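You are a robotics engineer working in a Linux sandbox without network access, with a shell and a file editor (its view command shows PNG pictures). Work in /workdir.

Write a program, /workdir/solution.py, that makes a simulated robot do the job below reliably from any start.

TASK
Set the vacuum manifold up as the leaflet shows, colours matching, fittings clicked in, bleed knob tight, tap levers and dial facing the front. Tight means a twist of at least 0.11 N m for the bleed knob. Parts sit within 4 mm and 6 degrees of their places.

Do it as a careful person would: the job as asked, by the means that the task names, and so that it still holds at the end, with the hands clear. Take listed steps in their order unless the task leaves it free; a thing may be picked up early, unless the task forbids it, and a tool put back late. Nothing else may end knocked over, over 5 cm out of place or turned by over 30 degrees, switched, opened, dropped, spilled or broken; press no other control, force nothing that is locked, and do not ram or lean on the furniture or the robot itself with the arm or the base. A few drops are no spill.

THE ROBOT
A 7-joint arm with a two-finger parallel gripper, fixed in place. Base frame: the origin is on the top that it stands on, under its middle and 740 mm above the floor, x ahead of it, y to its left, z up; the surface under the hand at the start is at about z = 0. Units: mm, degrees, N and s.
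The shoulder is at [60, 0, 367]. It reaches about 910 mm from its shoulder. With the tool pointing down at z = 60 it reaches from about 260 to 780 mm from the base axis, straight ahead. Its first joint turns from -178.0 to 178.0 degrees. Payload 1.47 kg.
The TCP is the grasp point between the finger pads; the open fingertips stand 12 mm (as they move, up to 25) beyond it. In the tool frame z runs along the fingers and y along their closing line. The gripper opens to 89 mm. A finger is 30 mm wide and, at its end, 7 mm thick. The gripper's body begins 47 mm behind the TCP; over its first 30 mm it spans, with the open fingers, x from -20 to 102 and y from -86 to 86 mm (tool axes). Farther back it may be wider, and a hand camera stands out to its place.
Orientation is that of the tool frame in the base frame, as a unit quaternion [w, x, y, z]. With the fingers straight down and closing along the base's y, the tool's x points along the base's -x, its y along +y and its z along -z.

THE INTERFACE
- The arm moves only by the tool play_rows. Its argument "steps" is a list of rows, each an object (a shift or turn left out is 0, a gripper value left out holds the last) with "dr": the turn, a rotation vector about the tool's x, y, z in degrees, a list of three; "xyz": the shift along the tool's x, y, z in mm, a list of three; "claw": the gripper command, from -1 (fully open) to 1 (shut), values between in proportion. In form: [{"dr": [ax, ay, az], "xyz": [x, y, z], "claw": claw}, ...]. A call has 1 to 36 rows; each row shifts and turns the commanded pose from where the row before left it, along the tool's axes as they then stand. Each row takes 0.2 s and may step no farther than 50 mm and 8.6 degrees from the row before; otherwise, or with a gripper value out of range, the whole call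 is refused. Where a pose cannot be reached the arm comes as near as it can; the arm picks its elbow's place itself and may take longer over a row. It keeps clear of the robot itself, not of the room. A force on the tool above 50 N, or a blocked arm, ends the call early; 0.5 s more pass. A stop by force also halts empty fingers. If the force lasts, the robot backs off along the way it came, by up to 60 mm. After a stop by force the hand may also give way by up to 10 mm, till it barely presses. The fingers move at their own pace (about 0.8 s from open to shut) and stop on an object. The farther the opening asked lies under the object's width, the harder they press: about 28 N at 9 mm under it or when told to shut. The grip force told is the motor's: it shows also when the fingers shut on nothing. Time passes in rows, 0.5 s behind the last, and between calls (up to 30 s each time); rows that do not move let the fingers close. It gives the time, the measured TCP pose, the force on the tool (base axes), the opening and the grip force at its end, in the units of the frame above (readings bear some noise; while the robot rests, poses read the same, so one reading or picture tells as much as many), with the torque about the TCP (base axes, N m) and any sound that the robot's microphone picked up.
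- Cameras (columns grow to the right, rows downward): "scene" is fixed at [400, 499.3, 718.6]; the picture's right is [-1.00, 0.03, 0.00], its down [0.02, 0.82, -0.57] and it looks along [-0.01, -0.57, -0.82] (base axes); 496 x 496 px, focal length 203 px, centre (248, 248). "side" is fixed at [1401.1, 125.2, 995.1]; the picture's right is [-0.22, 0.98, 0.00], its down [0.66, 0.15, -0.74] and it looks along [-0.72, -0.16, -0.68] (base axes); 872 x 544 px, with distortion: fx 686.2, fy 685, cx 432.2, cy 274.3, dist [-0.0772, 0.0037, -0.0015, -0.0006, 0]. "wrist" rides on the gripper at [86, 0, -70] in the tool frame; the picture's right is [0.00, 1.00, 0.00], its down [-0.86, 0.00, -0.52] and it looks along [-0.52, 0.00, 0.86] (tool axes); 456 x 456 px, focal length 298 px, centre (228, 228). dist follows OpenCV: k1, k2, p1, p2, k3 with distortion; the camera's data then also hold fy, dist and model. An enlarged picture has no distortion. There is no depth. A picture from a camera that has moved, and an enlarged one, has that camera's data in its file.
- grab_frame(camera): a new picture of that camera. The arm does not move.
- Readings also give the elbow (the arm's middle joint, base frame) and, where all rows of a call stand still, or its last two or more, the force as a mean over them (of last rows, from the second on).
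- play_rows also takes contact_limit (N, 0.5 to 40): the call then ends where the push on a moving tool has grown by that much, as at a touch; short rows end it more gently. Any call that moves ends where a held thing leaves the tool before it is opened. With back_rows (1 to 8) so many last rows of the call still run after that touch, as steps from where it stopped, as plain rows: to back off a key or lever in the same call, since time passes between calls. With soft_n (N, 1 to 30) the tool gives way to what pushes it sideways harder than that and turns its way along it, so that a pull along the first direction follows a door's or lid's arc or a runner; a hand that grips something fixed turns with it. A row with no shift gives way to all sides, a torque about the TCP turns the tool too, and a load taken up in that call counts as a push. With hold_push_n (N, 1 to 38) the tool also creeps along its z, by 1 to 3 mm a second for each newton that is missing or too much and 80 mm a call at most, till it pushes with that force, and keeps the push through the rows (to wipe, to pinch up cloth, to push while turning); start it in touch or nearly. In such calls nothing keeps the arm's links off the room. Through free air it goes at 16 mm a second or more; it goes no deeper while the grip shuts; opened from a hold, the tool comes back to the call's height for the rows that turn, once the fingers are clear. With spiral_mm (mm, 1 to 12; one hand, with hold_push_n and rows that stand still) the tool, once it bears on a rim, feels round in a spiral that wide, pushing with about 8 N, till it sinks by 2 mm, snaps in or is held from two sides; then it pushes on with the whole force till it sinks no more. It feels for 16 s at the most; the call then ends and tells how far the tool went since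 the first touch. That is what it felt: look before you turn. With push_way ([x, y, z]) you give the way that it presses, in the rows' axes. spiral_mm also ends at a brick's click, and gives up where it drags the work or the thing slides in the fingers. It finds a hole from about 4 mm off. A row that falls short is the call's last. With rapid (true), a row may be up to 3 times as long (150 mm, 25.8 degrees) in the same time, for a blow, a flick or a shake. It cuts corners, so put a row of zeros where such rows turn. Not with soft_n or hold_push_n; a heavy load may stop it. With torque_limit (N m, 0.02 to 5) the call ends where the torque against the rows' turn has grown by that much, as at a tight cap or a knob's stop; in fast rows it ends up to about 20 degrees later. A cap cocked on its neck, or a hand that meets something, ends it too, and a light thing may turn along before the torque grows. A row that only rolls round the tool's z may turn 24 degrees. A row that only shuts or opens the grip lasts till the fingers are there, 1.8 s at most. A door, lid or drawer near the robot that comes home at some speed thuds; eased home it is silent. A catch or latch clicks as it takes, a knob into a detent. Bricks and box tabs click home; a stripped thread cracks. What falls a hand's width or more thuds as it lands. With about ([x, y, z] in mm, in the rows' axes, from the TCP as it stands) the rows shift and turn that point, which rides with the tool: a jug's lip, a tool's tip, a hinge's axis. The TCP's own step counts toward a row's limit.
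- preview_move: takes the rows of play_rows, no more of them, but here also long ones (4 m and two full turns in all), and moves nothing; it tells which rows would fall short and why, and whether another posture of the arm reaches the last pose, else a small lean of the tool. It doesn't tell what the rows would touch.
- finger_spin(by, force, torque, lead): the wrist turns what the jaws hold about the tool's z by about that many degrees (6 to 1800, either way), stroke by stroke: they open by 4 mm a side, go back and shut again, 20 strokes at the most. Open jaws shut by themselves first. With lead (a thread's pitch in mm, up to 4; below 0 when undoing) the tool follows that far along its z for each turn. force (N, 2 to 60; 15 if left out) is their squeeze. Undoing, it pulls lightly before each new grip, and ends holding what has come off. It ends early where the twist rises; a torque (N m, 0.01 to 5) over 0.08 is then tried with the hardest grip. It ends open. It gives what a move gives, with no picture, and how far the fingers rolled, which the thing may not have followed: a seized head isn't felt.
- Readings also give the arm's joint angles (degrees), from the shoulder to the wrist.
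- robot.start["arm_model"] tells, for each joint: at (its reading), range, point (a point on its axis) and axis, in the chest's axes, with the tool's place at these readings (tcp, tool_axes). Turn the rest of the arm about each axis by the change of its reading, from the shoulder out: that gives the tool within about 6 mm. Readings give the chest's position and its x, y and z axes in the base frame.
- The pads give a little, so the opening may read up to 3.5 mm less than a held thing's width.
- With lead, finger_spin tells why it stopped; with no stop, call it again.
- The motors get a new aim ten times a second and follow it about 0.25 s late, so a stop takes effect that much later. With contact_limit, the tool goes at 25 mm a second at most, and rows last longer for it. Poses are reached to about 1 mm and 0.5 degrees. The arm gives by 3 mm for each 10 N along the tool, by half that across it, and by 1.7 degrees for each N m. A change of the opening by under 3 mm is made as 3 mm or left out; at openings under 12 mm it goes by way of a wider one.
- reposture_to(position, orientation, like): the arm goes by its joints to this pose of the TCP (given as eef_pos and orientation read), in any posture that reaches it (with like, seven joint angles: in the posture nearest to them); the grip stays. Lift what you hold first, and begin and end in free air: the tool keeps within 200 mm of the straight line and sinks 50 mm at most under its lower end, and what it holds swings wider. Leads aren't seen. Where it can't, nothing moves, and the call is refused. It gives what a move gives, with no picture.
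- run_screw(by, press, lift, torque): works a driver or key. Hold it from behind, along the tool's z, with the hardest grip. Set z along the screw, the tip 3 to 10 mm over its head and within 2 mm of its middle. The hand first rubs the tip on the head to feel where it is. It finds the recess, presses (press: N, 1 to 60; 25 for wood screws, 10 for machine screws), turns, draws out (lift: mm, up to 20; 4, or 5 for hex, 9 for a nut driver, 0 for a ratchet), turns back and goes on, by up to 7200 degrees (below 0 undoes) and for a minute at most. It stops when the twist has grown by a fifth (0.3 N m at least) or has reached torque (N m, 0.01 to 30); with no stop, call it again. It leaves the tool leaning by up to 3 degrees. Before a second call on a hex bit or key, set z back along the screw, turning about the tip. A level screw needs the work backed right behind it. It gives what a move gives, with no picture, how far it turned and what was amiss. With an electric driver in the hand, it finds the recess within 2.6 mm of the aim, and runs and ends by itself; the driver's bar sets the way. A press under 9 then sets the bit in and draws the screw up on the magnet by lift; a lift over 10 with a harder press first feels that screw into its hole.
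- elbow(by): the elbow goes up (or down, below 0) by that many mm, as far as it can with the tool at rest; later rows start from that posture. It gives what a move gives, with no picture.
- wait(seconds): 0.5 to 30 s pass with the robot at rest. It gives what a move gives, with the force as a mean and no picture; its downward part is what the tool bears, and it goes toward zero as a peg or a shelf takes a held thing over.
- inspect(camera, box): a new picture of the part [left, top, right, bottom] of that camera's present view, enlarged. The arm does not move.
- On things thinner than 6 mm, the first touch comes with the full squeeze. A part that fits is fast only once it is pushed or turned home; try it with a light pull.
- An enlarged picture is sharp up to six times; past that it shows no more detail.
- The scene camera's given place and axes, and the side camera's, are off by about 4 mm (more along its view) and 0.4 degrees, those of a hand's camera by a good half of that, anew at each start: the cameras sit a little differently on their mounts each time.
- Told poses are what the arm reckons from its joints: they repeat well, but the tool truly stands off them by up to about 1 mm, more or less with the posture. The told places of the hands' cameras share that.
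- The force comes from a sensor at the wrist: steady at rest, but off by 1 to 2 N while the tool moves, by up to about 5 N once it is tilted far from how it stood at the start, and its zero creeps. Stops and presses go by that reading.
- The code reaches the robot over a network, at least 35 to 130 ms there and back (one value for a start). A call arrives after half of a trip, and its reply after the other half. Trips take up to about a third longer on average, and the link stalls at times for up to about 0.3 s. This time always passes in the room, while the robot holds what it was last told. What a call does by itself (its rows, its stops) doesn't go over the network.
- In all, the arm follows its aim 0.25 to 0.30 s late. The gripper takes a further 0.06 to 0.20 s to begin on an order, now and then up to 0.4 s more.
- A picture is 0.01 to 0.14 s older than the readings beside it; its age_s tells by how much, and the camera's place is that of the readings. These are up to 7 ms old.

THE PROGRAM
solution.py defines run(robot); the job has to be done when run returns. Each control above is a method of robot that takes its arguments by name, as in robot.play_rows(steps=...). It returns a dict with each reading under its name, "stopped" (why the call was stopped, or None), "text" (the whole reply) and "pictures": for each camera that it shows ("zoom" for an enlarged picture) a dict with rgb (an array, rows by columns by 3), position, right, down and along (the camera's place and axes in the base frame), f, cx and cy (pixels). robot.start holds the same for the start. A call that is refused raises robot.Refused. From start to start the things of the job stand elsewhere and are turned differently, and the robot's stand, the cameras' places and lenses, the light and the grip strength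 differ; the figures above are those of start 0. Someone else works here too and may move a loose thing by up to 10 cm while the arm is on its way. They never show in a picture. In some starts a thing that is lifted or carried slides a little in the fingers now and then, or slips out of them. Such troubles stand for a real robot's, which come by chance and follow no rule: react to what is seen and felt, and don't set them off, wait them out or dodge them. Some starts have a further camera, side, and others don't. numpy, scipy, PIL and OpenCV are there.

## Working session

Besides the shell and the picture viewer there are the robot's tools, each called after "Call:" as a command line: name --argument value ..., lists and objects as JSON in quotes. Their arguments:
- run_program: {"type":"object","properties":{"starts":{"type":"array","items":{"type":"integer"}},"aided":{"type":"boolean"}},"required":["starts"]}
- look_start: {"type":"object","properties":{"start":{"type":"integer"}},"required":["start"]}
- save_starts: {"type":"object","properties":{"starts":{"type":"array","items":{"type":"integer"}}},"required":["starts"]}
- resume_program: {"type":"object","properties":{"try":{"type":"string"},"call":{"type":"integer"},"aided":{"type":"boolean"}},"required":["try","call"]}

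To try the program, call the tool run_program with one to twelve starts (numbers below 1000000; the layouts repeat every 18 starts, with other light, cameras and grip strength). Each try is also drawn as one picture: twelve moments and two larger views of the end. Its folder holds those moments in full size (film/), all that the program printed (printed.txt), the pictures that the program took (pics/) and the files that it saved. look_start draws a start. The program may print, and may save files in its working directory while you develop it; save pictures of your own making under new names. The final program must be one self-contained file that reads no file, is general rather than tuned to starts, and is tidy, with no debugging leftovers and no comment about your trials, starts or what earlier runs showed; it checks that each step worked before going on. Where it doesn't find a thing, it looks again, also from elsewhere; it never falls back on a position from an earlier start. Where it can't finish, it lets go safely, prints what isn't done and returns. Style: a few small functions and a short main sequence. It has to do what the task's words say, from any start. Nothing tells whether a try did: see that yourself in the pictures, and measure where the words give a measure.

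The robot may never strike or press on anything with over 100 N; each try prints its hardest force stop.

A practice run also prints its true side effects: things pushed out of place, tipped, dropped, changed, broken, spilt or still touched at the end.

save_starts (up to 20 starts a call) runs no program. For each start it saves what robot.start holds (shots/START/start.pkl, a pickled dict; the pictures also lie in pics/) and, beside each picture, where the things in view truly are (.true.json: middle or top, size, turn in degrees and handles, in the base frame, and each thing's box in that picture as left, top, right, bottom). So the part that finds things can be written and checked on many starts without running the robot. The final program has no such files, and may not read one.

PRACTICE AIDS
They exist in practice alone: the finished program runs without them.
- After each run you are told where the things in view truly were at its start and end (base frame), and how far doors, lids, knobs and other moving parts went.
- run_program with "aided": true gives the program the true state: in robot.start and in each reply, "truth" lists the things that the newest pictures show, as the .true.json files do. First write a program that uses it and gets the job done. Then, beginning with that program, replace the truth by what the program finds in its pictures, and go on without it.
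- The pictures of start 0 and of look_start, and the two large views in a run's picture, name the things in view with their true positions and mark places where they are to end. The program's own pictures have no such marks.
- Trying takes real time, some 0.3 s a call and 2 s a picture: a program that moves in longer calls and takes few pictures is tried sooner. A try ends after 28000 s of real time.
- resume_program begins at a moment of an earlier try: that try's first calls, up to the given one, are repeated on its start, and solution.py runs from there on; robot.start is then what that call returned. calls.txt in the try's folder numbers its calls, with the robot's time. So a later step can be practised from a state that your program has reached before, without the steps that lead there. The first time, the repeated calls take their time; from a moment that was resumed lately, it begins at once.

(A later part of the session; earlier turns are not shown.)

```bash
cd /workdir; python3 - <<'E'
import json,glob
for s in range(18):
    T={}
    for f in glob.glob(f'shots/{s}/pics/*.true.json'):
        for t in json.load(open(f))['things']: T[t['name']]=t
    print('==',s)
    for n in sorted(T):
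        t=T[n]; print('  ',n,t['centre'],t['size'],t['yaw'],t['tilt'],{k:v for k,v in t.items() if k not in('name','centre','size','yaw','tilt','box','foot_top_z')} or '')
E
```

```text
== 0
   blue cartridge [197.0, -53.0, 9.0] [18.0, 18.0, 72.0] 124.0 90 
   blue tap [264.0, -111.0, 28.0] [16.0, 22.0, 35.0] 180.0 0 
   blue vial [317.0, -25.0, 30.0] [19.0, 19.0, 60.0] -172.0 0 
   brass hose nipple [481.0, -308.0, 8.0] [16.0, 16.0, 46.0] 115.0 90 
   green cartridge [134.0, -255.0, 9.0] [18.0, 18.0, 72.0] -128.0 90 
   green tap [263.0, -163.0, 28.0] [16.0, 22.0, 35.0] 180.0 0 
   green vial [98.0, -160.0, 30.0] [19.0, 19.0, 60.0] 165.0 0 
   manifold lid [678.0, -222.0, 22.0] [240.0, 58.0, 43.0] -88.0 0 
   red cartridge [378.0, -349.0, 9.0] [18.0, 18.0, 72.0] 39.0 90 
   red tap [263.0, -267.0, 28.0] [16.0, 22.0, 35.0] 180.0 0 
   red vial [441.0, -41.0, 30.0] [19.0, 19.0, 60.0] -175.0 0 
   small dial gauge [347.0, 54.0, 11.0] [40.0, 22.0, 60.0] 104.0 90 
   vial carrier [770.0, -81.0, 38.0] [223.0, 41.0, 76.0] -94.0 0 
   yellow cartridge [191.0, -353.0, 9.0] [18.0, 18.0, 72.0] 19.0 90 
   yellow tap [263.0, -215.0, 28.0] [16.0, 22.0, 35.0] 180.0 0 
   yellow vial [477.0, 23.0, 30.0] [19.0, 19.0, 60.0] -148.0 0 
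== 1
   blue cartridge [451.0, -269.0, 9.0] [18.0, 18.0, 72.0] 74.0 90 
   blue tap [520.0, -338.0, 11.0] [16.0, 22.0, 35.0] 88.0 90 
   blue vial [320.0, -213.0, 30.0] [19.0, 19.0, 60.0] -61.0 0 
   brass hose nipple [423.0, 143.0, 8.0] [16.0, 16.0, 46.0] -117.0 90 
   green cartridge [743.0, -125.0, 9.0] [18.0, 18.0, 72.0] -84.0 90 
   green tap [551.0, -264.0, 28.0] [16.0, 22.0, 35.0] -41.0 0 
   green vial [570.0, 14.0, 30.0] [19.0, 19.0, 60.0] -136.0 0 
   manifold lid [293.0, 132.0, 22.0] [240.0, 58.0, 43.0] 48.0 0 
   red cartridge [382.0, -157.0, 9.0] [18.0, 18.0, 72.0] 108.0 90 
   red tap [620.0, -186.0, 28.0] [16.0, 22.0, 35.0] -41.0 0 
   red vial [520.0, 61.0, 30.0] [19.0, 19.0, 60.0] -35.0 0 
   small dial gauge [284.0, -99.0, 11.0] [40.0, 22.0, 60.0] -111.0 90 
   vial carrier [268.0, 253.0, 38.0] [223.0, 41.0, 76.0] 51.0 0 
   yellow cartridge [449.0, -157.0, 9.0] [18.0, 18.0, 72.0] 161.0 90 
   yellow tap [585.0, -225.0, 28.0] [16.0, 22.0, 35.0] -41.0 0 
   yellow vial [793.0, -235.0, 30.0] [19.0, 19.0, 60.0] 6.0 0 
== 2
   blue cartridge [702.0, 138.0, 14.0] [18.0, 18.0, 72.0] -68.0 100 
   blue tap [618.0, 162.0, 7.0] [16.0, 22.0, 35.0] 94.0 90 
   blue vial [534.0, 413.0, 30.0] [19.0, 19.0, 60.0] 101.0 0 
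   brass hose nipple [400.0, 132.0, 8.0] [16.0, 16.0, 46.0] 63.0 90 
   green cartridge [571.0, 100.0, 8.0] [18.0, 18.0, 72.0] -108.0 90 
   green tap [654.0, 233.0, 28.0] [16.0, 22.0, 35.0] -2.0 0 
   green vial [632.0, 421.0, 30.0] [19.0, 19.0, 60.0] -87.0 0 
   manifold lid [213.0, 279.0, 22.0] [240.0, 58.0, 43.0] 90.0 0 
   red cartridge [518.0, 125.0, 8.0] [18.0, 18.0, 72.0] 123.0 90 
   red tap [658.0, 337.0, 28.0] [16.0, 22.0, 35.0] -2.0 0 
   red vial [802.0, 267.0, 30.0] [19.0, 19.0, 60.0] 94.0 0 
   small dial gauge [470.0, 424.0, 11.0] [40.0, 22.0, 60.0] 61.0 90 
   vial carrier [87.0, 299.0, 38.0] [223.0, 41.0, 76.0] 90.0 0 
   yellow cartridge [775.0, 431.0, 9.0] [18.0, 18.0, 72.0] 17.0 90 
   yellow tap [656.0, 285.0, 28.0] [16.0, 22.0, 35.0] -2.0 0 
   yellow vial [388.0, 436.0, 30.0] [19.0, 19.0, 60.0] -166.0 0 
== 3
   blue cartridge [430.0, 398.0, 9.0] [18.0, 18.0, 72.0] 135.0 90 
   blue tap [652.0, 151.0, 28.0] [16.0, 22.0, 35.0] 3.0 0 
   blue vial [337.0, 79.0, 30.0] [19.0, 19.0, 60.0] -8.0 0 
   brass hose nipple [612.0, 40.0, 8.0] [16.0, 16.0, 46.0] -4.0 90 
   green cartridge [798.0, 77.0, 14.0] [18.0, 18.0, 72.0] -93.0 100 
   green tap [649.0, 203.0, 28.0] [16.0, 22.0, 35.0] 3.0 0 
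   green vial [569.0, 366.0, 30.0] [19.0, 19.0, 60.0] -69.0 0 
   manifold lid [192.0, 279.0, 22.0] [240.0, 58.0, 43.0] 91.0 0 
   red cartridge [756.0, 27.0, 9.0] [18.0, 18.0, 72.0] -19.0 90 
   red tap [644.0, 306.0, 28.0] [16.0, 22.0, 35.0] 3.0 0 
   red vial [533.0, 62.0, 30.0] [19.0, 19.0, 60.0] -31.0 0 
   small dial gauge [404.0, 71.0, 11.0] [40.0, 22.0, 60.0] 124.0 90 
   vial carrier [102.0, 284.0, 38.0] [223.0, 41.0, 76.0] 85.0 0 
   yellow cartridge [791.0, 125.0, 14.0] [18.0, 18.0, 72.0] -10.0 100 
   yellow tap [647.0, 255.0, 28.0] [16.0, 22.0, 35.0] 3.0 0 
   yellow vial [762.0, 377.0, 30.0] [19.0, 19.0, 60.0] -135.0 0 
== 4
   blue cartridge [516.0, 142.0, 9.0] [18.0, 18.0, 72.0] 21.0 90 
   blue tap [647.0, 208.0, 28.0] [16.0, 22.0, 35.0] 3.0 0 
   blue vial [750.0, 126.0, 30.0] [19.0, 19.0, 60.0] 27.0 0 
   brass hose nipple [410.0, 107.0, 8.0] [16.0, 16.0, 46.0] -83.0 90 
   green cartridge [642.0, 159.0, 9.0] [18.0, 18.0, 72.0] 49.0 90 
   green tap [644.0, 260.0, 28.0] [16.0, 22.0, 35.0] 3.0 0 
   green vial [399.0, 411.0, 30.0] [19.0, 19.0, 60.0] 57.0 0 
   manifold lid [201.0, 329.0, 22.0] [240.0, 58.0, 43.0] 81.0 0 
   red cartridge [540.0, 186.0, 15.0] [18.0, 18.0, 72.0] -178.0 100 
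   red tap [638.0, 364.0, 28.0] [16.0, 22.0, 35.0] 3.0 0 
   red vial [513.0, 77.0, 30.0] [19.0, 19.0, 60.0] 41.0 0 
   small dial gauge [493.0, 428.0, 11.0] [40.0, 22.0, 60.0] -22.0 90 
   vial carrier [89.0, 281.0, 38.0] [223.0, 41.0, 76.0] 90.0 0 
   yellow cartridge [808.0, 307.0, 9.0] [18.0, 18.0, 72.0] -34.0 90 
   yellow tap [641.0, 312.0, 28.0] [16.0, 22.0, 35.0] 3.0 0 
   yellow vial [600.0, 71.0, 30.0] [19.0, 19.0, 60.0] -61.0 0 
== 5
   blue cartridge [693.0, -104.0, 9.0] [18.0, 18.0, 72.0] 164.0 90 
   blue tap [643.0, -346.0, 28.0] [16.0, 22.0, 35.0] -43.0 0 
   blue vial [600.0, -38.0, 30.0] [19.0, 19.0, 60.0] 60.0 0 
   brass hose nipple [686.0, -71.0, 8.0] [16.0, 16.0, 46.0] 48.0 90 
   green cartridge [552.0, -453.0, 9.0] [18.0, 18.0, 72.0] -146.0 90 
   green tap [679.0, -308.0, 28.0] [16.0, 22.0, 35.0] -43.0 0 
   green vial [590.0, -453.0, 30.0] [19.0, 19.0, 60.0] -10.0 0 
   manifold lid [382.0, 48.0, 22.0] [240.0, 58.0, 43.0] 44.0 0 
   red cartridge [440.0, -318.0, 9.0] [18.0, 18.0, 72.0] -46.0 90 
   red tap [749.0, -232.0, 28.0] [16.0, 22.0, 35.0] -43.0 0 
   red vial [761.0, -402.0, 30.0] [19.0, 19.0, 60.0] 36.0 0 
   small dial gauge [421.0, -367.0, 11.0] [40.0, 22.0, 60.0] -23.0 90 
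   vial carrier [255.0, 30.0, 38.0] [223.0, 41.0, 76.0] 47.0 0 
   yellow cartridge [656.0, -39.0, 9.0] [18.0, 18.0, 72.0] 177.0 90 
   yellow tap [714.0, -270.0, 28.0] [16.0, 22.0, 35.0] -43.0 0 
   yellow vial [740.0, -155.0, 30.0] [19.0, 19.0, 60.0] -141.0 0 
== 6
   blue cartridge [515.0, -342.0, 9.0] [18.0, 18.0, 72.0] 16.0 90 
   blue tap [598.0, -303.0, 28.0] [16.0, 22.0, 35.0] -44.0 0 
   blue vial [509.0, -264.0, 30.0] [19.0, 19.0, 60.0] -34.0 0 
   brass hose nipple [389.0, -310.0, 8.0] [16.0, 16.0, 46.0] -145.0 90 
   green cartridge [628.0, -390.0, 9.0] [18.0, 18.0, 72.0] 127.0 90 
   green tap [635.0, -266.0, 28.0] [16.0, 22.0, 35.0] -44.0 0 
   green vial [687.0, -91.0, 30.0] [19.0, 19.0, 60.0] -169.0 0 
   manifold lid [387.0, 99.0, 22.0] [240.0, 58.0, 43.0] 42.0 0 
   red cartridge [806.0, -306.0, 9.0] [18.0, 18.0, 72.0] 132.0 90 
   red tap [707.0, -191.0, 28.0] [16.0, 22.0, 35.0] -44.0 0 
   red vial [737.0, -130.0, 30.0] [19.0, 19.0, 60.0] -111.0 0 
   small dial gauge [368.0, -209.0, 11.0] [40.0, 22.0, 60.0] 65.0 90 
   vial carrier [306.0, 151.0, 38.0] [223.0, 41.0, 76.0] 34.0 0 
   yellow cartridge [617.0, -52.0, 9.0] [18.0, 18.0, 72.0] -55.0 90 
   yellow tap [671.0, -229.0, 28.0] [16.0, 22.0, 35.0] -44.0 0 
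   yellow vial [781.0, -419.0, 30.0] [19.0, 19.0, 60.0] -43.0 0 
== 7
   blue cartridge [503.0, -387.0, 9.0] [18.0, 18.0, 72.0] -107.0 90 
   blue tap [588.0, -385.0, 28.0] [16.0, 22.0, 35.0] -46.0 0 
   blue vial [583.0, -273.0, 30.0] [19.0, 19.0, 60.0] -60.0 0 
   brass hose nipple [355.0, -276.0, 8.0] [16.0, 16.0, 46.0] 56.0 90 
   green cartridge [784.0, -398.0, 9.0] [18.0, 18.0, 72.0] -73.0 90 
   green tap [626.0, -349.0, 28.0] [16.0, 22.0, 35.0] -46.0 0 
   green vial [380.0, -326.0, 30.0] [19.0, 19.0, 60.0] 15.0 0 
   manifold lid [370.0, 21.0, 22.0] [240.0, 58.0, 43.0] 45.0 0 
   red cartridge [558.0, -470.0, 9.0] [18.0, 18.0, 72.0] -168.0 90 
   red tap [701.0, -276.0, 28.0] [16.0, 22.0, 35.0] -46.0 0 
   red vial [696.0, -157.0, 30.0] [19.0, 19.0, 60.0] 171.0 0 
   small dial gauge [279.0, -168.0, 11.0] [40.0, 22.0, 60.0] 36.0 90 
   vial carrier [410.0, 185.0, 38.0] [223.0, 41.0, 76.0] 38.0 0 
   yellow cartridge [772.0, -218.0, 9.0] [18.0, 18.0, 72.0] -132.0 90 
   yellow tap [663.0, -312.0, 28.0] [16.0, 22.0, 35.0] -46.0 0 
   yellow vial [817.0, -368.0, 30.0] [19.0, 19.0, 60.0] 98.0 0 
== 8
   blue cartridge [229.0, 191.0, 9.0] [18.0, 18.0, 72.0] 115.0 90 
   blue tap [250.0, 112.0, 28.0] [16.0, 22.0, 35.0] -135.0 0 
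   blue vial [553.0, 90.0, 30.0] [19.0, 19.0, 60.0] 160.0 0 
   brass hose nipple [637.0, 204.0, 8.0] [16.0, 16.0, 46.0] -49.0 90 
   green cartridge [278.0, 238.0, 9.0] [18.0, 18.0, 72.0] 148.0 90 
   green tap [269.0, 44.0, 11.0] [16.0, 22.0, 35.0] 139.0 90 
   green vial [438.0, -25.0, 30.0] [19.0, 19.0, 60.0] 14.0 0 
   manifold lid [622.0, 353.0, 22.0] [240.0, 58.0, 43.0] -49.0 0 
   red cartridge [444.0, 441.0, 9.0] [18.0, 18.0, 72.0] -101.0 90 
   red tap [360.0, 1.0, 28.0] [16.0, 22.0, 35.0] -135.0 0 
   red vial [279.0, -164.0, 30.0] [19.0, 19.0, 60.0] -149.0 0 
   small dial gauge [319.0, 279.0, 11.0] [40.0, 22.0, 60.0] 168.0 90 
   vial carrier [680.0, 463.0, 38.0] [223.0, 41.0, 76.0] -52.0 0 
   yellow cartridge [346.0, -118.0, 9.0] [18.0, 18.0, 72.0] 169.0 90 
   yellow tap [323.0, 38.0, 28.0] [16.0, 22.0, 35.0] -135.0 0 
   yellow vial [478.0, 464.0, 30.0] [19.0, 19.0, 60.0] -101.0 0 
== 9
   blue cartridge [757.0, 169.0, 9.0] [18.0, 18.0, 72.0] -77.0 90 
   blue tap [610.0, 139.0, 28.0] [16.0, 22.0, 35.0] 0.0 0 
   blue vial [501.0, 96.0, 30.0] [19.0, 19.0, 60.0] 64.0 0 
   brass hose nipple [236.0, 123.0, 8.0] [16.0, 16.0, 46.0] 139.0 90 
   green cartridge [373.0, 99.0, 9.0] [18.0, 18.0, 72.0] 1.0 90 
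   green tap [611.0, 191.0, 28.0] [16.0, 22.0, 35.0] 0.0 0 
   green vial [487.0, 354.0, 30.0] [19.0, 19.0, 60.0] -31.0 0 
   manifold lid [168.0, 248.0, 22.0] [240.0, 58.0, 43.0] 89.0 0 
   red cartridge [714.0, 206.0, 9.0] [18.0, 18.0, 72.0] 66.0 90 
   red tap [612.0, 295.0, 28.0] [16.0, 22.0, 35.0] 0.0 0 
   red vial [430.0, 356.0, 30.0] [19.0, 19.0, 60.0] -109.0 0 
   small dial gauge [458.0, 23.0, 11.0] [40.0, 22.0, 60.0] -45.0 90 
   vial carrier [65.0, 320.0, 38.0] [223.0, 41.0, 76.0] 103.0 0 
   yellow cartridge [703.0, 268.0, 9.0] [18.0, 18.0, 72.0] -94.0 90 
   yellow tap [611.0, 243.0, 28.0] [16.0, 22.0, 35.0] 0.0 0 
   yellow vial [661.0, 449.0, 30.0] [19.0, 19.0, 60.0] 155.0 0 
== 10
   blue cartridge [440.0, 381.0, 9.0] [18.0, 18.0, 72.0] 156.0 90 
   blue tap [650.0, 155.0, 28.0] [16.0, 22.0, 35.0] 0.0 0 
   blue vial [618.0, -4.0, 30.0] [19.0, 19.0, 60.0] -177.0 0 
   brass hose nipple [518.0, 345.0, 8.0] [16.0, 16.0, 46.0] 149.0 90 
   green cartridge [690.0, 127.0, 9.0] [18.0, 18.0, 72.0] 120.0 90 
   green tap [650.0, 207.0, 28.0] [16.0, 22.0, 35.0] 0.0 0 
   green vial [511.0, 389.0, 30.0] [19.0, 19.0, 60.0] -71.0 0 
   manifold lid [209.0, 236.0, 22.0] [240.0, 58.0, 43.0] 90.0 0 
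   red cartridge [557.0, 112.0, 9.0] [18.0, 18.0, 72.0] 107.0 90 
   red tap [650.0, 311.0, 28.0] [16.0, 22.0, 35.0] 0.0 0 
   red vial [377.0, 379.0, 30.0] [19.0, 19.0, 60.0] -71.0 0 
   small dial gauge [647.0, 93.0, 11.0] [40.0, 22.0, 60.0] 68.0 90 
   vial carrier [95.0, 314.0, 38.0] [223.0, 41.0, 76.0] 86.0 0 
   yellow cartridge [697.0, 376.0, 9.0] [18.0, 18.0, 72.0] -157.0 90 
   yellow tap [650.0, 259.0, 28.0] [16.0, 22.0, 35.0] 0.0 0 
   yellow vial [624.0, 375.0, 30.0] [19.0, 19.0, 60.0] -143.0 0 
== 11
   blue cartridge [716.0, 298.0, 9.0] [18.0, 18.0, 72.0] -77.0 90 
   blue tap [608.0, 157.0, 28.0] [16.0, 22.0, 35.0] 2.0 0 
   blue vial [460.0, 30.0, 30.0] [19.0, 19.0, 60.0] 7.0 0 
   brass hose nipple [394.0, 81.0, 8.0] [16.0, 16.0, 46.0] -149.0 90 
   green cartridge [628.0, 388.0, 9.0] [18.0, 18.0, 72.0] -143.0 90 
   green tap [607.0, 209.0, 28.0] [16.0, 22.0, 35.0] 2.0 0 
   green vial [738.0, 143.0, 30.0] [19.0, 19.0, 60.0] 108.0 0 
   manifold lid [165.0, 217.0, 22.0] [240.0, 58.0, 43.0] 91.0 0 
   red cartridge [474.0, 357.0, 9.0] [18.0, 18.0, 72.0] -7.0 90 
   red tap [603.0, 313.0, 28.0] [16.0, 22.0, 35.0] 2.0 0 
   red vial [366.0, 378.0, 30.0] [19.0, 19.0, 60.0] -54.0 0 
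   small dial gauge [523.0, 29.0, 11.0] [40.0, 22.0, 60.0] -128.0 90 
   vial carrier [44.0, 384.0, 38.0] [223.0, 41.0, 76.0] 94.0 0 
   yellow cartridge [761.0, 274.0, 9.0] [18.0, 18.0, 72.0] 154.0 90 
   yellow tap [575.0, 264.0, 7.0] [16.0, 22.0, 35.0] 172.0 90 
   yellow vial [583.0, 103.0, 30.0] [19.0, 19.0, 60.0] 18.0 0 
== 12
   blue cartridge [566.0, 13.0, 9.0] [18.0, 18.0, 72.0] -134.0 90 
   blue tap [602.0, -311.0, 28.0] [16.0, 22.0, 35.0] -43.0 0 
   blue vial [360.0, -251.0, 30.0] [19.0, 19.0, 60.0] 70.0 0 
   brass hose nipple [291.0, -194.0, 8.0] [16.0, 16.0, 46.0] 159.0 90 
   green cartridge [832.0, -173.0, 9.0] [18.0, 18.0, 72.0] 14.0 90 
   green tap [638.0, -273.0, 28.0] [16.0, 22.0, 35.0] -43.0 0 
   green vial [750.0, -350.0, 30.0] [19.0, 19.0, 60.0] -150.0 0 
   manifold lid [307.0, 21.0, 22.0] [240.0, 58.0, 43.0] 48.0 0 
   red cartridge [825.0, -218.0, 9.0] [18.0, 18.0, 72.0] 69.0 90 
   red tap [710.0, -197.0, 28.0] [16.0, 22.0, 35.0] -43.0 0 
   red vial [677.0, -449.0, 30.0] [19.0, 19.0, 60.0] -154.0 0 
   small dial gauge [481.0, -410.0, 11.0] [40.0, 22.0, 60.0] -168.0 90 
   vial carrier [241.0, 88.0, 38.0] [223.0, 41.0, 76.0] 41.0 0 
   yellow cartridge [505.0, -446.0, 9.0] [18.0, 18.0, 72.0] -137.0 90 
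   yellow tap [674.0, -235.0, 28.0] [16.0, 22.0, 35.0] -43.0 0 
   yellow vial [601.0, -375.0, 30.0] [19.0, 19.0, 60.0] -20.0 0 
== 13
   blue cartridge [747.0, -272.0, 9.0] [18.0, 18.0, 72.0] 76.0 90 
   blue tap [528.0, -322.0, 7.0] [16.0, 22.0, 35.0] 48.0 90 
   blue vial [590.0, -51.0, 30.0] [19.0, 19.0, 60.0] 177.0 0 
   brass hose nipple [442.0, -227.0, 8.0] [16.0, 16.0, 46.0] 78.0 90 
   green cartridge [498.0, -417.0, 8.0] [18.0, 18.0, 72.0] 109.0 90 
   green tap [588.0, -255.0, 28.0] [16.0, 22.0, 35.0] -43.0 0 
   green vial [754.0, -360.0, 30.0] [19.0, 19.0, 60.0] 62.0 0 
   manifold lid [295.0, 89.0, 22.0] [240.0, 58.0, 43.0] 47.0 0 
   red cartridge [772.0, -197.0, 9.0] [18.0, 18.0, 72.0] -12.0 90 
   red tap [658.0, -178.0, 28.0] [16.0, 22.0, 35.0] -43.0 0 
   red vial [409.0, 83.0, 30.0] [19.0, 19.0, 60.0] 86.0 0 
   small dial gauge [534.0, -1.0, 11.0] [40.0, 22.0, 60.0] -43.0 90 
   vial carrier [212.0, 137.0, 38.0] [223.0, 41.0, 76.0] 36.0 0 
   yellow cartridge [412.0, -272.0, 9.0] [18.0, 18.0, 72.0] 57.0 90 
   yellow tap [623.0, -217.0, 28.0] [16.0, 22.0, 35.0] -43.0 0 
   yellow vial [692.0, -333.0, 30.0] [19.0, 19.0, 60.0] 43.0 0 
== 14
   blue cartridge [255.0, -213.0, 9.0] [18.0, 18.0, 72.0] -119.0 90 
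   blue tap [214.0, -194.0, 28.0] [16.0, 22.0, 35.0] 89.0 0 
   blue vial [258.0, -587.0, 30.0] [19.0, 19.0, 60.0] 41.0 0 
   brass hose nipple [294.0, -344.0, 8.0] [16.0, 16.0, 46.0] 156.0 90 
   green cartridge [259.0, -22.0, 9.0] [18.0, 18.0, 72.0] 57.0 90 
   green tap [162.0, -193.0, 28.0] [16.0, 22.0, 35.0] 89.0 0 
   green vial [24.0, -343.0, 30.0] [19.0, 19.0, 60.0] 138.0 0 
   manifold lid [167.0, -653.0, 22.0] [240.0, 58.0, 43.0] 177.0 0 
   red cartridge [338.0, -381.0, 9.0] [18.0, 18.0, 72.0] 77.0 90 
   red tap [58.0, -191.0, 28.0] [16.0, 22.0, 35.0] 89.0 0 
   red vial [-116.0, -185.0, 30.0] [19.0, 19.0, 60.0] 43.0 0 
   small dial gauge [378.0, -518.0, 11.0] [40.0, 22.0, 60.0] 166.0 90 
   vial carrier [253.0, -760.0, 38.0] [223.0, 41.0, 76.0] -179.0 0 
   yellow cartridge [292.0, -180.0, 9.0] [18.0, 18.0, 72.0] 95.0 90 
   yellow tap [110.0, -192.0, 28.0] [16.0, 22.0, 35.0] 89.0 0 
   yellow vial [301.0, -12.0, 30.0] [19.0, 19.0, 60.0] 153.0 0 
== 15
   blue cartridge [708.0, 322.0, 9.0] [18.0, 18.0, 72.0] -105.0 90 
   blue tap [589.0, 215.0, 28.0] [16.0, 22.0, 35.0] -2.0 0 
   blue vial [537.0, 119.0, 30.0] [19.0, 19.0, 60.0] 70.0 0 
   brass hose nipple [294.0, 154.0, 8.0] [16.0, 16.0, 46.0] -85.0 90 
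   green cartridge [705.0, 397.0, 9.0] [18.0, 18.0, 72.0] 99.0 90 
   green tap [591.0, 267.0, 28.0] [16.0, 22.0, 35.0] -2.0 0 
   green vial [374.0, 406.0, 30.0] [19.0, 19.0, 60.0] -43.0 0 
   manifold lid [138.0, 341.0, 22.0] [240.0, 58.0, 43.0] 87.0 0 
   red cartridge [736.0, 163.0, 9.0] [18.0, 18.0, 72.0] -25.0 90 
   red tap [594.0, 371.0, 28.0] [16.0, 22.0, 35.0] -2.0 0 
   red vial [755.0, 295.0, 30.0] [19.0, 19.0, 60.0] 122.0 0 
   small dial gauge [441.0, 86.0, 11.0] [40.0, 22.0, 60.0] 157.0 90 
   vial carrier [54.0, 411.0, 38.0] [223.0, 41.0, 76.0] 89.0 0 
   yellow cartridge [634.0, 291.0, 8.0] [18.0, 18.0, 72.0] 170.0 90 
   yellow tap [592.0, 319.0, 28.0] [16.0, 22.0, 35.0] -2.0 0 
   yellow vial [241.0, 123.0, 30.0] [19.0, 19.0, 60.0] 51.0 0 
== 16
   blue cartridge [798.0, 239.0, 9.0] [18.0, 18.0, 72.0] 2.0 90 
   blue tap [653.0, 99.0, 28.0] [16.0, 22.0, 35.0] -3.0 0 
   blue vial [787.0, 398.0, 30.0] [19.0, 19.0, 60.0] 110.0 0 
   brass hose nipple [430.0, 423.0, 8.0] [16.0, 16.0, 46.0] -168.0 90 
   green cartridge [542.0, 426.0, 9.0] [18.0, 18.0, 72.0] -2.0 90 
   green tap [656.0, 151.0, 28.0] [16.0, 22.0, 35.0] -3.0 0 
   green vial [488.0, 80.0, 30.0] [19.0, 19.0, 60.0] -146.0 0 
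   manifold lid [213.0, 242.0, 22.0] [240.0, 58.0, 43.0] 96.0 0 
   red cartridge [796.0, 338.0, 9.0] [18.0, 18.0, 72.0] -37.0 90 
   red tap [661.0, 255.0, 28.0] [16.0, 22.0, 35.0] -3.0 0 
   red vial [583.0, 435.0, 30.0] [19.0, 19.0, 60.0] -21.0 0 
   small dial gauge [387.0, 126.0, 11.0] [40.0, 22.0, 60.0] -63.0 90 
   vial carrier [131.0, 331.0, 38.0] [223.0, 41.0, 76.0] 87.0 0 
   yellow cartridge [654.0, 318.0, 8.0] [18.0, 18.0, 72.0] 42.0 90 
   yellow tap [659.0, 203.0, 28.0] [16.0, 22.0, 35.0] -3.0 0 
   yellow vial [426.0, 57.0, 30.0] [19.0, 19.0, 60.0] -92.0 0 
== 17
   blue cartridge [438.0, 103.0, 9.0] [18.0, 18.0, 72.0] 87.0 90 
   blue tap [539.0, 200.0, 28.0] [16.0, 22.0, 35.0] 1.0 0 
   blue vial [498.0, 66.0, 30.0] [19.0, 19.0, 60.0] 17.0 0 
   brass hose nipple [262.0, 422.0, 8.0] [16.0, 16.0, 46.0] -77.0 90 
   green cartridge [697.0, 275.0, 9.0] [18.0, 18.0, 72.0] -178.0 90 
   green tap [538.0, 252.0, 28.0] [16.0, 22.0, 35.0] 1.0 0 
   green vial [399.0, 194.0, 30.0] [19.0, 19.0, 60.0] 20.0 0 
   manifold lid [116.0, 297.0, 22.0] [240.0, 58.0, 43.0] 90.0 0 
   red cartridge [652.0, 231.0, 9.0] [18.0, 18.0, 72.0] -93.0 90 
   red tap [536.0, 356.0, 28.0] [16.0, 22.0, 35.0] 1.0 0 
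   red vial [571.0, 132.0, 30.0] [19.0, 19.0, 60.0] 34.0 0 
   small dial gauge [326.0, 146.0, 11.0] [40.0, 22.0, 60.0] 57.0 90 
   vial carrier [-8.0, 308.0, 38.0] [223.0, 41.0, 76.0] 93.0 0 
   yellow cartridge [658.0, 432.0, 9.0] [18.0, 18.0, 72.0] 0.0 90 
   yellow tap [537.0, 304.0, 28.0] [16.0, 22.0, 35.0] 1.0 0 
   yellow vial [581.0, 485.0, 30.0] [19.0, 19.0, 60.0] 129.0 0 
```

```bash
cd /workdir; cat > solution.py <<'E'
import numpy as np
from PIL import Image
def run(robot):
    print(robot.start.keys())
    for i,b in enumerate([[110,130,330,400],[130,230,260,400],[180,135,310,300],[290,180,520,410],[300,240,450,390],[350,190,470,310],[250,340,470,480]]):
        r=robot.inspect(camera='side',box=b)
        print(r['text'])
        p=r['pictures']['zoom']
        print({k:(v if k!='rgb' else v.shape) for k,v in p.items()})
    print(r.get('truth'))
E
```

```text
(no output)
```

Call:
run_program --starts '[0]' --aided true

```text
start 0: the program ran to its end; ended at 1 s after 7 calls; force stops 0; side effects: none; picture: runs/002_start0/film.png
truly, at the start (base frame, mm): vial carrier middle [770.0, -81.0, 38.0], turned -94.0 degrees; manifold lid middle [678.0, -222.0, 22.0], turned -88.0 degrees; red vial middle [441.0, -41.0, 30.0], turned -175.0 degrees; yellow vial middle [477.0, 23.0, 30.0], turned -148.0 degrees; green vial middle [98.0, -160.0, 30.0], turned 165.0 degrees; blue vial middle [317.0, -25.0, 30.0], turned -172.0 degrees; red tap middle [263.0, -267.0, 28.0], turned 180.0 degrees; red cartridge middle [378.0, -349.0, 9.0], turned 39.0 degrees; yellow tap middle [263.0, -215.0, 28.0], turned 180.0 degrees; yellow cartridge middle [191.0, -353.0, 9.0], turned 19.0 degrees; green tap middle [263.0, -163.0, 28.0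], turned 180.0 degrees; green cartridge middle [134.0, -255.0, 9.0], turned -128.0 degrees; blue tap middle [264.0, -111.0, 28.0], turned 180.0 degrees; blue cartridge middle [197.0, -53.0, 9.0], turned 124.0 degrees; brass hose nipple middle [481.0, -308.0, 8.0], turned 115.0 degrees; small dial gauge middle [347.0, 54.0, 11.0], turned 104.0 degrees
truly, at the end (base frame, mm): vial carrier middle [770.0, -81.0, 38.0], turned -94.0 degrees; manifold lid middle [678.0, -222.0, 22.0], turned -88.0 degrees; red vial middle [441.0, -41.0, 30.0], turned -175.0 degrees; yellow vial middle [477.0, 23.0, 30.0], turned -148.0 degrees; green vial middle [98.0, -160.0, 30.0], turned 165.0 degrees; blue vial middle [317.0, -25.0, 30.0], turned -172.0 degrees; red tap middle [263.0, -267.0, 28.0], turned 180.0 degrees; red cartridge middle [378.0, -349.0, 9.0], turned 39.0 degrees; yellow tap middle [263.0, -215.0, 28.0], turned 180.0 degrees; yellow cartridge middle [191.0, -353.0, 9.0], turned 19.0 degrees; green tap middle [263.0, -163.0, 28.0], turned 180.0 degrees; green cartridge middle [134.0, -255.0, 9.0], turned -128.0 degrees; blue tap middle [264.0, -111.0, 28.0], turned 180.0 degrees; blue cartridge middle [197.0, -53.0, 9.0], turned 124.0 degrees; brass hose nipple middle [481.0, -308.0, 8.0], turned 115.0 degrees; small dial gauge middle [347.0, 54.0, 11.0], turned 104.0 degrees
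cx and cy of its own
{'position': array([1401.1,  125.2,  995.1]), 'right': array([-0.2166,  0.9763,  0.    ]), 'down': array([ 0.6592,  0.1463, -0.7376]), 'along': array([-0.72  , -0.1598, -0.6753]), 'f': 2614.0, 'cx': 714.7, 'cy': -251.4, 'age_s': 0.083, 'rgb': (545, 872, 3)}
[{'name': 'vial carrier', 'centre': [770.0, -81.0, 38.0], 'size': [223.0, 41.0, 76.0], 'yaw': -94.0, 'tilt': 0, 'foot_top_z': [0.0, 76.0]}, {'name': 'manifold lid', 'centre': [678.0, -222.0, 22.0], 'size': [240.0, 58.0, 43.0], 'yaw': -88.0, 'tilt': 0, 'foot_top_z': [0.0, 43.0]}, {'name': 'red vial', 'centre': [441.0, -41.0, 30.0], 'size': [19.0, 19.0, 60.0], 'yaw': -175.0, 'tilt': 0, 'foot_top_z': [0.0, 60.0]}, {'name': 'yellow vial', 'centre': [477.0, 23.0, 30.0], 'size': [19.0, 19.0, 60.0], 'yaw': -148.0, 'tilt': 0, 'foot_top_z': [0.0, 60.0]}, {'name': 'green vial', 'centre': [98.0, -160.0, 30.0], 'size': [19.0, 19.0, 60.0], 'yaw': 165.0, 'tilt': 0, 'foot_top_z': [0.0, 60.0]}, {'name': 'blue vial', 'centre': [317.0, -25.0, 30.0], 'size': [19.0, 19.0, 60.0], 'yaw': -172.0, 'tilt': 0, 'foot_top_z': [0.0, 60.0]}, {'name': 'red tap', 'centre': [263.0, -267.0, 28.0], 'size': [16.0, 22.0, 35.0], 'yaw': 180.0, 'tilt': 0, 'foot_top_z': [10.0, 45.0]}, {'name': 'red cartridge', 'centre': [378.0, -349.0, 9.0], 'size': [18.0, 18.0, 72.0], 'yaw': 39.0, 'tilt': 90, 'foot_top_z': [0.0, 18.0]}, {'name': 'yellow tap', 'centre': [263.0, -215.0, 28.0], 'size': [16.0, 22.0, 35.0], 'yaw': 180.0, 'tilt': 0, 'foot_top_z': [10.0, 45.0]}, {'name': 'yellow cartridge', 'centre': [191.0, -353.0, 9.0], 'size': [18.0, 18.0, 72.0], 'yaw': 19.0, 'tilt': 90, 'foot_top_z': [0.0, 18.0]}, {'name': 'green tap', 'centre': [263.0, -163.0, 28.0], 'size': [16.0, 22.0, 35.0], 'yaw': 180.0, 'tilt': 0, 'foot_top_z': [10.0, 45.0]}, {'name':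 'green cartridge', 'centre': [134.0, -255.0, 9.0], 'size': [18.0, 18.0, 72.0], 'yaw': -128.0, 'tilt': 90, 'foot_top_z': [0.0, 18.0]}, {'name': 'blue tap', 'centre': [264.0, -111.0, 28.0], 'size': [16.0, 22.0, 35.0], 'yaw': 180.0, 'tilt': 0, 'foot_top_z': [10.0, 45.0]}, {'name': 'blue cartridge', 'centre': [197.0, -53.0, 9.0], 'size': [18.0, 18.0, 72.0], 'yaw': 124.0, 'tilt': 90, 'foot_top_z': [0.0, 18.0]}, {'name': 'brass hose nipple', 'centre': [481.0, -308.0, 8.0], 'size': [16.0, 16.0, 46.0], 'yaw': 115.0, 'tilt': 90, 'foot_top_z': [-2.0, 18.0]}, {'name': 'small dial gauge', 'centre': [347.0, 54.0, 11.0], 'size': [40.0, 22.0, 60.0], 'yaw': 104.0, 'tilt': 90, 'foot_top_z': [0.0, 22.0]}]
```

```bash
cd /workdir; ls -R runs/002_start0 | head -60; cat runs/002_start0/calls.txt; head -c 1500 runs/002_start0/printed.txt
```

```text
runs/002_start0:
calls.txt
film
film.png
pics
printed.txt
solution.py

runs/002_start0/film:
00_0s.png
01_0s.png
02_0s.png
03_0s.png
04_0s.png
05_0s.png
06_1s.png
07_1s.png
08_1s.png
09_1s.png
10_1s.png
11_1s.png

runs/002_start0/pics:
000_scene.json
000_scene.png
000_side.json
000_side.png
000_wrist.json
000_wrist.png
001_zoom.json
001_zoom.png
002_zoom.json
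002_zoom.png
003_zoom.json
003_zoom.png
004_zoom.json
004_zoom.png
005_zoom.json
005_zoom.png
006_zoom.json
006_zoom.png
007_zoom.json
007_zoom.png
1 0.1 s inspect
2 0.3 s inspect
3 0.4 s inspect
4 0.6 s inspect
5 0.8 s inspect
6 0.9 s inspect
7 1.1 s inspect
dict_keys(['stopped', 'text', 't', 'eef_pos', 'orientation', 'contact_force', 'moment', 'grip_width', 'grasp_force', 'joint angles', 'elbow', 'chest position', 'chest axes', 'truth', 'pictures', 'arm_model'])
1.98 times; it has an f, cx and cy of its own
{'position': array([1401.1,  125.2,  995.1]), 'right': array([-0.2166,  0.9763,  0.    ]), 'down': array([ 0.6592,  0.1463, -0.7376]), 'along': array([-0.72  , -0.1598, -0.6753]), 'f': 1355.4, 'cx': 861.6, 'cy': 290.6, 'age_s': 0.101, 'rgb': (545, 872, 3)}
3.14 times; it has an f, cx and cy of its own
{'position': array([1401.1,  125.2,  995.1]), 'right': array([-0.2166,  0.9763,  0.    ]), 'down': array([ 0.6592,  0.1463, -0.7376]), 'along': array([-0.72  , -0.1598, -0.6753]), 'f': 2157.7, 'cx': 1191.6, 'cy': 140.9, 'age_s': 0.094, 'rgb': (545, 872, 3)}
3.26 times; it has an f, cx and cy of its own
{'position': array([1401.1,  125.2,  995.1]), 'right': array([-0.2166,  0.9763,  0.    ]), 'down': array([ 0.6592,  0.1463, -0.7376]), 'along': array([-0.72  , -0.1598, -0.6753]), 'f': 2234.7, 'cx': 1051.1, 'cy': 459.7, 'age_s': 0.098, 'rgb': (545, 872, 3)}
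2.35 times; it has an f, cx and cy of its own
{'position': array([1401.1,  125.2,  995.1]), 'right': array([-0.2166,  0.9763,  0.    ]), 'down': array([ 0.6592,  0.1463, -0.7376]), 'along': array([-0.72  , -0.1598, -0.6753]), 'f': 1614.2, 'cx': 500.4, 'cy': 222.8, 'age_s': 0.092, 'rgb': (545, 872, 3)}
3.61 times; it has an f, cx and cy of its own
{'position': array([1401.1,  12
```

View /workdir/runs/002_start0/pics/002_zoom.png

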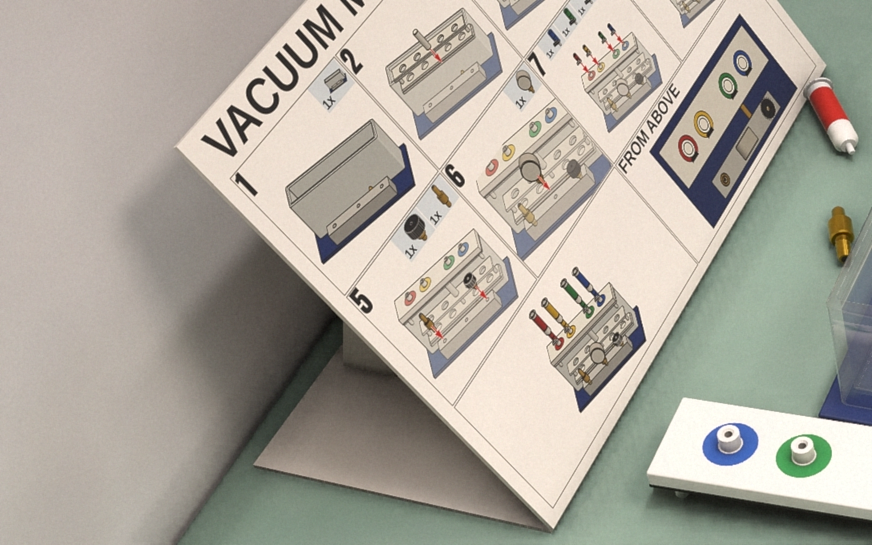

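View /workdir/runs/002_start0/pics/004_zoom.png

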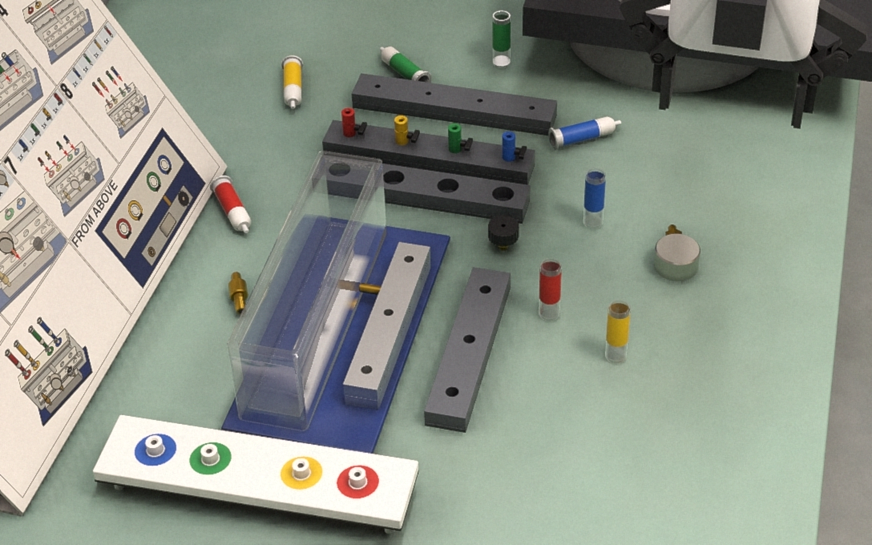

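View /workdir/runs/002_start0/film.png

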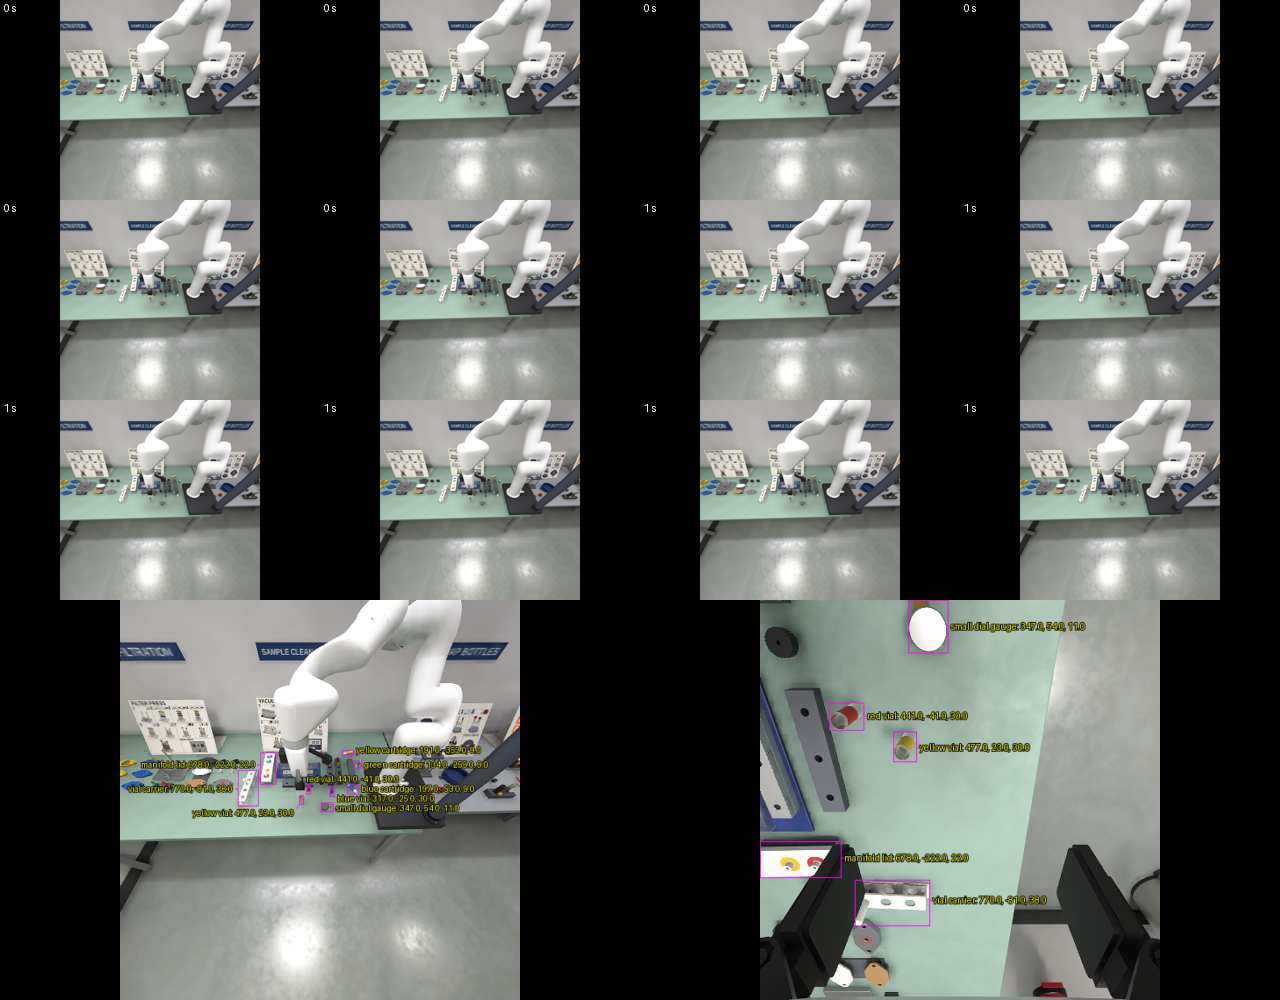

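```bash
mkdir -p /workdir/dev; cd /workdir; cat > dev/base.py <<'E'
import numpy as np, cv2, time, json, pickle
from scipy.spatial.transform import Rotation as Rot
np.set_printoptions(precision=2, suppress=True, linewidth=160)
def unit(v):
    v=np.asarray(v,float); return v/np.linalg.norm(v)
def Rz(a): return Rot.from_euler('z',a,degrees=True).as_matrix()
def Rax(ax,a): return Rot.from_rotvec(unit(ax)*np.radians(a)).as_matrix()
DOWN=np.diag([-1.,1,-1])
def down(yaw,pitch=0.):
    "yaw: direction in which camera looks (-x tool); pitch>0 tilts the fingers toward that direction"
    return Rz(yaw)@Rax([0,1,0],-pitch)@DOWN
CAM=np.array([86.,0,-70]); CAMA=unit([-0.518,0,0.855])
class Arm:
    def __init__(s,robot):
        s.r=robot; s.take(robot.start)
    def take(s,r):
        s.last=r; s.p=np.array(r['eef_pos'],float); w,x,y,z=r['orientation']; s.R=Rot.from_quat([x,y,z,w]).as_matrix(); s.q=np.array(r['joint angles']); return r
    def rows(s,p,R,step=45,turn=8,p0=None,R0=None):
        p0=s.p if p0 is None else p0; R0=s.R if R0 is None else R0
        rv=Rot.from_matrix(R0.T@R).as_rotvec(); d=np.asarray(p,float)-p0
        n=max(1,int(np.ceil(max(np.linalg.norm(d)/step,np.degrees(np.linalg.norm(rv))/turn))))
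        out=[]
        for i in range(n):
            Ri=R0@Rot.from_rotvec(rv*i/n).as_matrix()
            out.append({'xyz':(Ri.T@d/n).tolist(),'dr':np.degrees(rv/n).tolist()})
        return out
    def play(s,rows,**k):
        for i in range(0,len(rows),36):
            r=s.take(s.r.play_rows(steps=rows[i:i+36],**k))
            if r['stopped']: print('STOP',r['stopped']); break
        return r
    def go(s,p,R=None,step=45,turn=8,claw=None,**k):
        R=s.R if R is None else R
        rows=s.rows(p,R,step,turn)
        if claw is not None: rows[0]['claw']=claw
        r=s.play(rows,**k)
        print('go',np.round(p,1),'err',s.p-p,np.degrees(Rot.from_matrix(R.T@s.R).as_rotvec()),'q',s.q,'F',r['contact_force'],'w',r['grip_width'])
        return r
    def look(s,pt,dist,R):
        return s.go(np.asarray(pt,float)-R@(CAM+CAMA*dist),R)
    def zoom(s,box,cam='wrist'):
        return s.r.inspect(camera=cam,box=[int(b) for b in box])['pictures']['zoom']
E
cat dev/base.py > solution.py; cat >> solution.py <<'E'
def run(robot):
    a=Arm(robot)
    r=a.go([453,0,330],down(-90,0))
    print(r['text'], r['pictures'].keys())
    r=a.look([450,-440,110],380,down(-90,25))
    print(r['text'])
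    robot.grab_frame(camera='wrist')
    for b in [[60,60,396,396],[100,100,228,228],[164,100,292,228],[228,100,356,228],[100,164,228,292],[164,164,292,292],[228,164,356,292],[100,228,228,356],[228,228,356,356]]:
        a.zoom(b)
    robot.grab_frame(camera='side')
E
```

```text
(no output)
```

Call:
run_program --starts '[0]' --aided true

```text
start 0: the program ran to its end; ended at 7 s after 13 calls; force stops 0; side effects: none; picture: runs/003_start0/film.png
truly, at the start (base frame, mm): vial carrier middle [770.0, -81.0, 38.0], turned -94.0 degrees; manifold lid middle [678.0, -222.0, 22.0], turned -88.0 degrees; red vial middle [441.0, -41.0, 30.0], turned -175.0 degrees; yellow vial middle [477.0, 23.0, 30.0], turned -148.0 degrees; green vial middle [98.0, -160.0, 30.0], turned 165.0 degrees; blue vial middle [317.0, -25.0, 30.0], turned -172.0 degrees; red tap middle [263.0, -267.0, 28.0], turned 180.0 degrees; red cartridge middle [378.0, -349.0, 9.0], turned 39.0 degrees; yellow tap middle [263.0, -215.0, 28.0], turned 180.0 degrees; yellow cartridge middle [191.0, -353.0, 9.0], turned 19.0 degrees; green tap middle [263.0, -163.0, 28.0], turned 180.0 degrees; green cartridge middle [134.0, -255.0, 9.0], turned -128.0 degrees; blue tap middle [264.0, -111.0, 28.0], turned 180.0 degrees; blue cartridge middle [197.0, -53.0, 9.0], turned 124.0 degrees; brass hose nipple middle [481.0, -308.0, 8.0], turned 115.0 degrees; small dial gauge middle [347.0, 54.0, 11.0], turned 104.0 degrees
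truly, at the end (base frame, mm): vial carrier middle [770.0, -81.0, 38.0], turned -94.0 degrees; manifold lid middle [678.0, -222.0, 22.0], turned -88.0 degrees; red vial middle [441.0, -41.0, 30.0], turned -175.0 degrees; yellow vial middle [477.0, 23.0, 30.0], turned -148.0 degrees; green vial middle [98.0, -160.0, 30.0], turned 165.0 degrees; blue vial middle [317.0, -25.0, 30.0], turned -172.0 degrees; red tap middle [263.0, -267.0, 28.0], turned 180.0 degrees; red cartridge middle [378.0, -349.0, 9.0], turned 39.0 degrees; yellow tap middle [263.0, -215.0, 28.0], turned 180.0 degrees; yellow cartridge middle [191.0, -353.0, 9.0], turned 19.0 degrees; green tap middle [263.0, -163.0, 28.0], turned 180.0 degrees; green cartridge middle [134.0, -255.0, 9.0], turned -128.0 degrees; blue tap middle [264.0, -111.0, 28.0], turned 180.0 degrees; blue cartridge middle [197.0, -53.0, 9.0], turned 124.0 degrees; brass hose nipple middle [481.0, -308.0, 8.0], turned 115.0 degrees; small dial gauge middle [347.0, 54.0, 11.0], turned 104.0 degrees
go [453   0 330] err [-0.4 -0.7  0.3] [-0.32  0.16  0.32] q [ 58.7 -25.7 -52.2 131.1 -21.9  66.6 -71.4] F [0.3, -0.5, 0.1] w 88.8
t: 3.1
eef_pos: [452.6, -0.7, 330.3]
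orientation: [0.001, 0.709, 0.705, 0.003]
contact_force: [0.3, -0.5, 0.1]
moment: [0.07, 0.05, -0.01]
grip_width: 88.8
grasp_force: 0.2
joint angles: [58.7, -25.7, -52.2, 131.1, -21.9, 66.6, -71.4]
elbow: [44.0, -105.9, 645.0]
joints allow a turn about the tool's z of: [260.0, -140.0]
chest position: [-0.1, 0.0, 367.0]
chest axes: [[1.0, 0.0, 0.0], [0.0, 1.0, 0.0], [0.0, 0.0, 1.0]] dict_keys([])
go [ 450.  -231.7  294.2] err [1.4  0.22 0.76] [ 0.17 -0.24 -0.37] q [ 47.5 -15.1 -65.4 131.9 -47.2  56.3 -80.6] F [-0.3, 0.3, 0.3] w 88.8
t: 4.9
eef_pos: [451.4, -231.5, 295.0]
orientation: [0.153, 0.688, 0.692, -0.156]
contact_force: [-0.3, 0.3, 0.3]
moment: [-0.02, -0.06, 0.02]
grip_width: 88.8
grasp_force: 0.0
joint angles: [47.5, -15.1, -65.4, 131.9, -47.2, 56.3, -80.6]
elbow: [58.1, -72.7, 655.9]
joints allow a turn about the tool's z of: [260.0, -100.0]
chest position: [-0.1, 0.0, 367.0]
chest axes: [[1.0, 0.0, 0.0], [0.0, 1.0, 0.0], [0.0, 0.0, 1.0]]
```

```bash
cd /workdir; ls runs/003_start0/pics/*.png; cat runs/003_start0/pics/002_zoom.json
```

```text
runs/003_start0/pics/000_scene.png
runs/003_start0/pics/000_side.png
runs/003_start0/pics/000_wrist.png
runs/003_start0/pics/003_wrist.png
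runs/003_start0/pics/005_zoom.png
runs/003_start0/pics/006_zoom.png
runs/003_start0/pics/007_zoom.png
runs/003_start0/pics/008_zoom.png
runs/003_start0/pics/009_zoom.png
runs/003_start0/pics/010_zoom.png
runs/003_start0/pics/011_zoom.png
runs/003_start0/pics/012_zoom.png
runs/003_start0/pics/013_zoom.png
runs/003_start0/pics/014_side.pngcat: runs/003_start0/pics/002_zoom.json: No such file or directory
```

View /workdir/runs/003_start0/pics/002_zoom.png

```text
The path /workdir/runs/003_start0/pics/002_zoom.png does not exist. Please provide a valid path.
```

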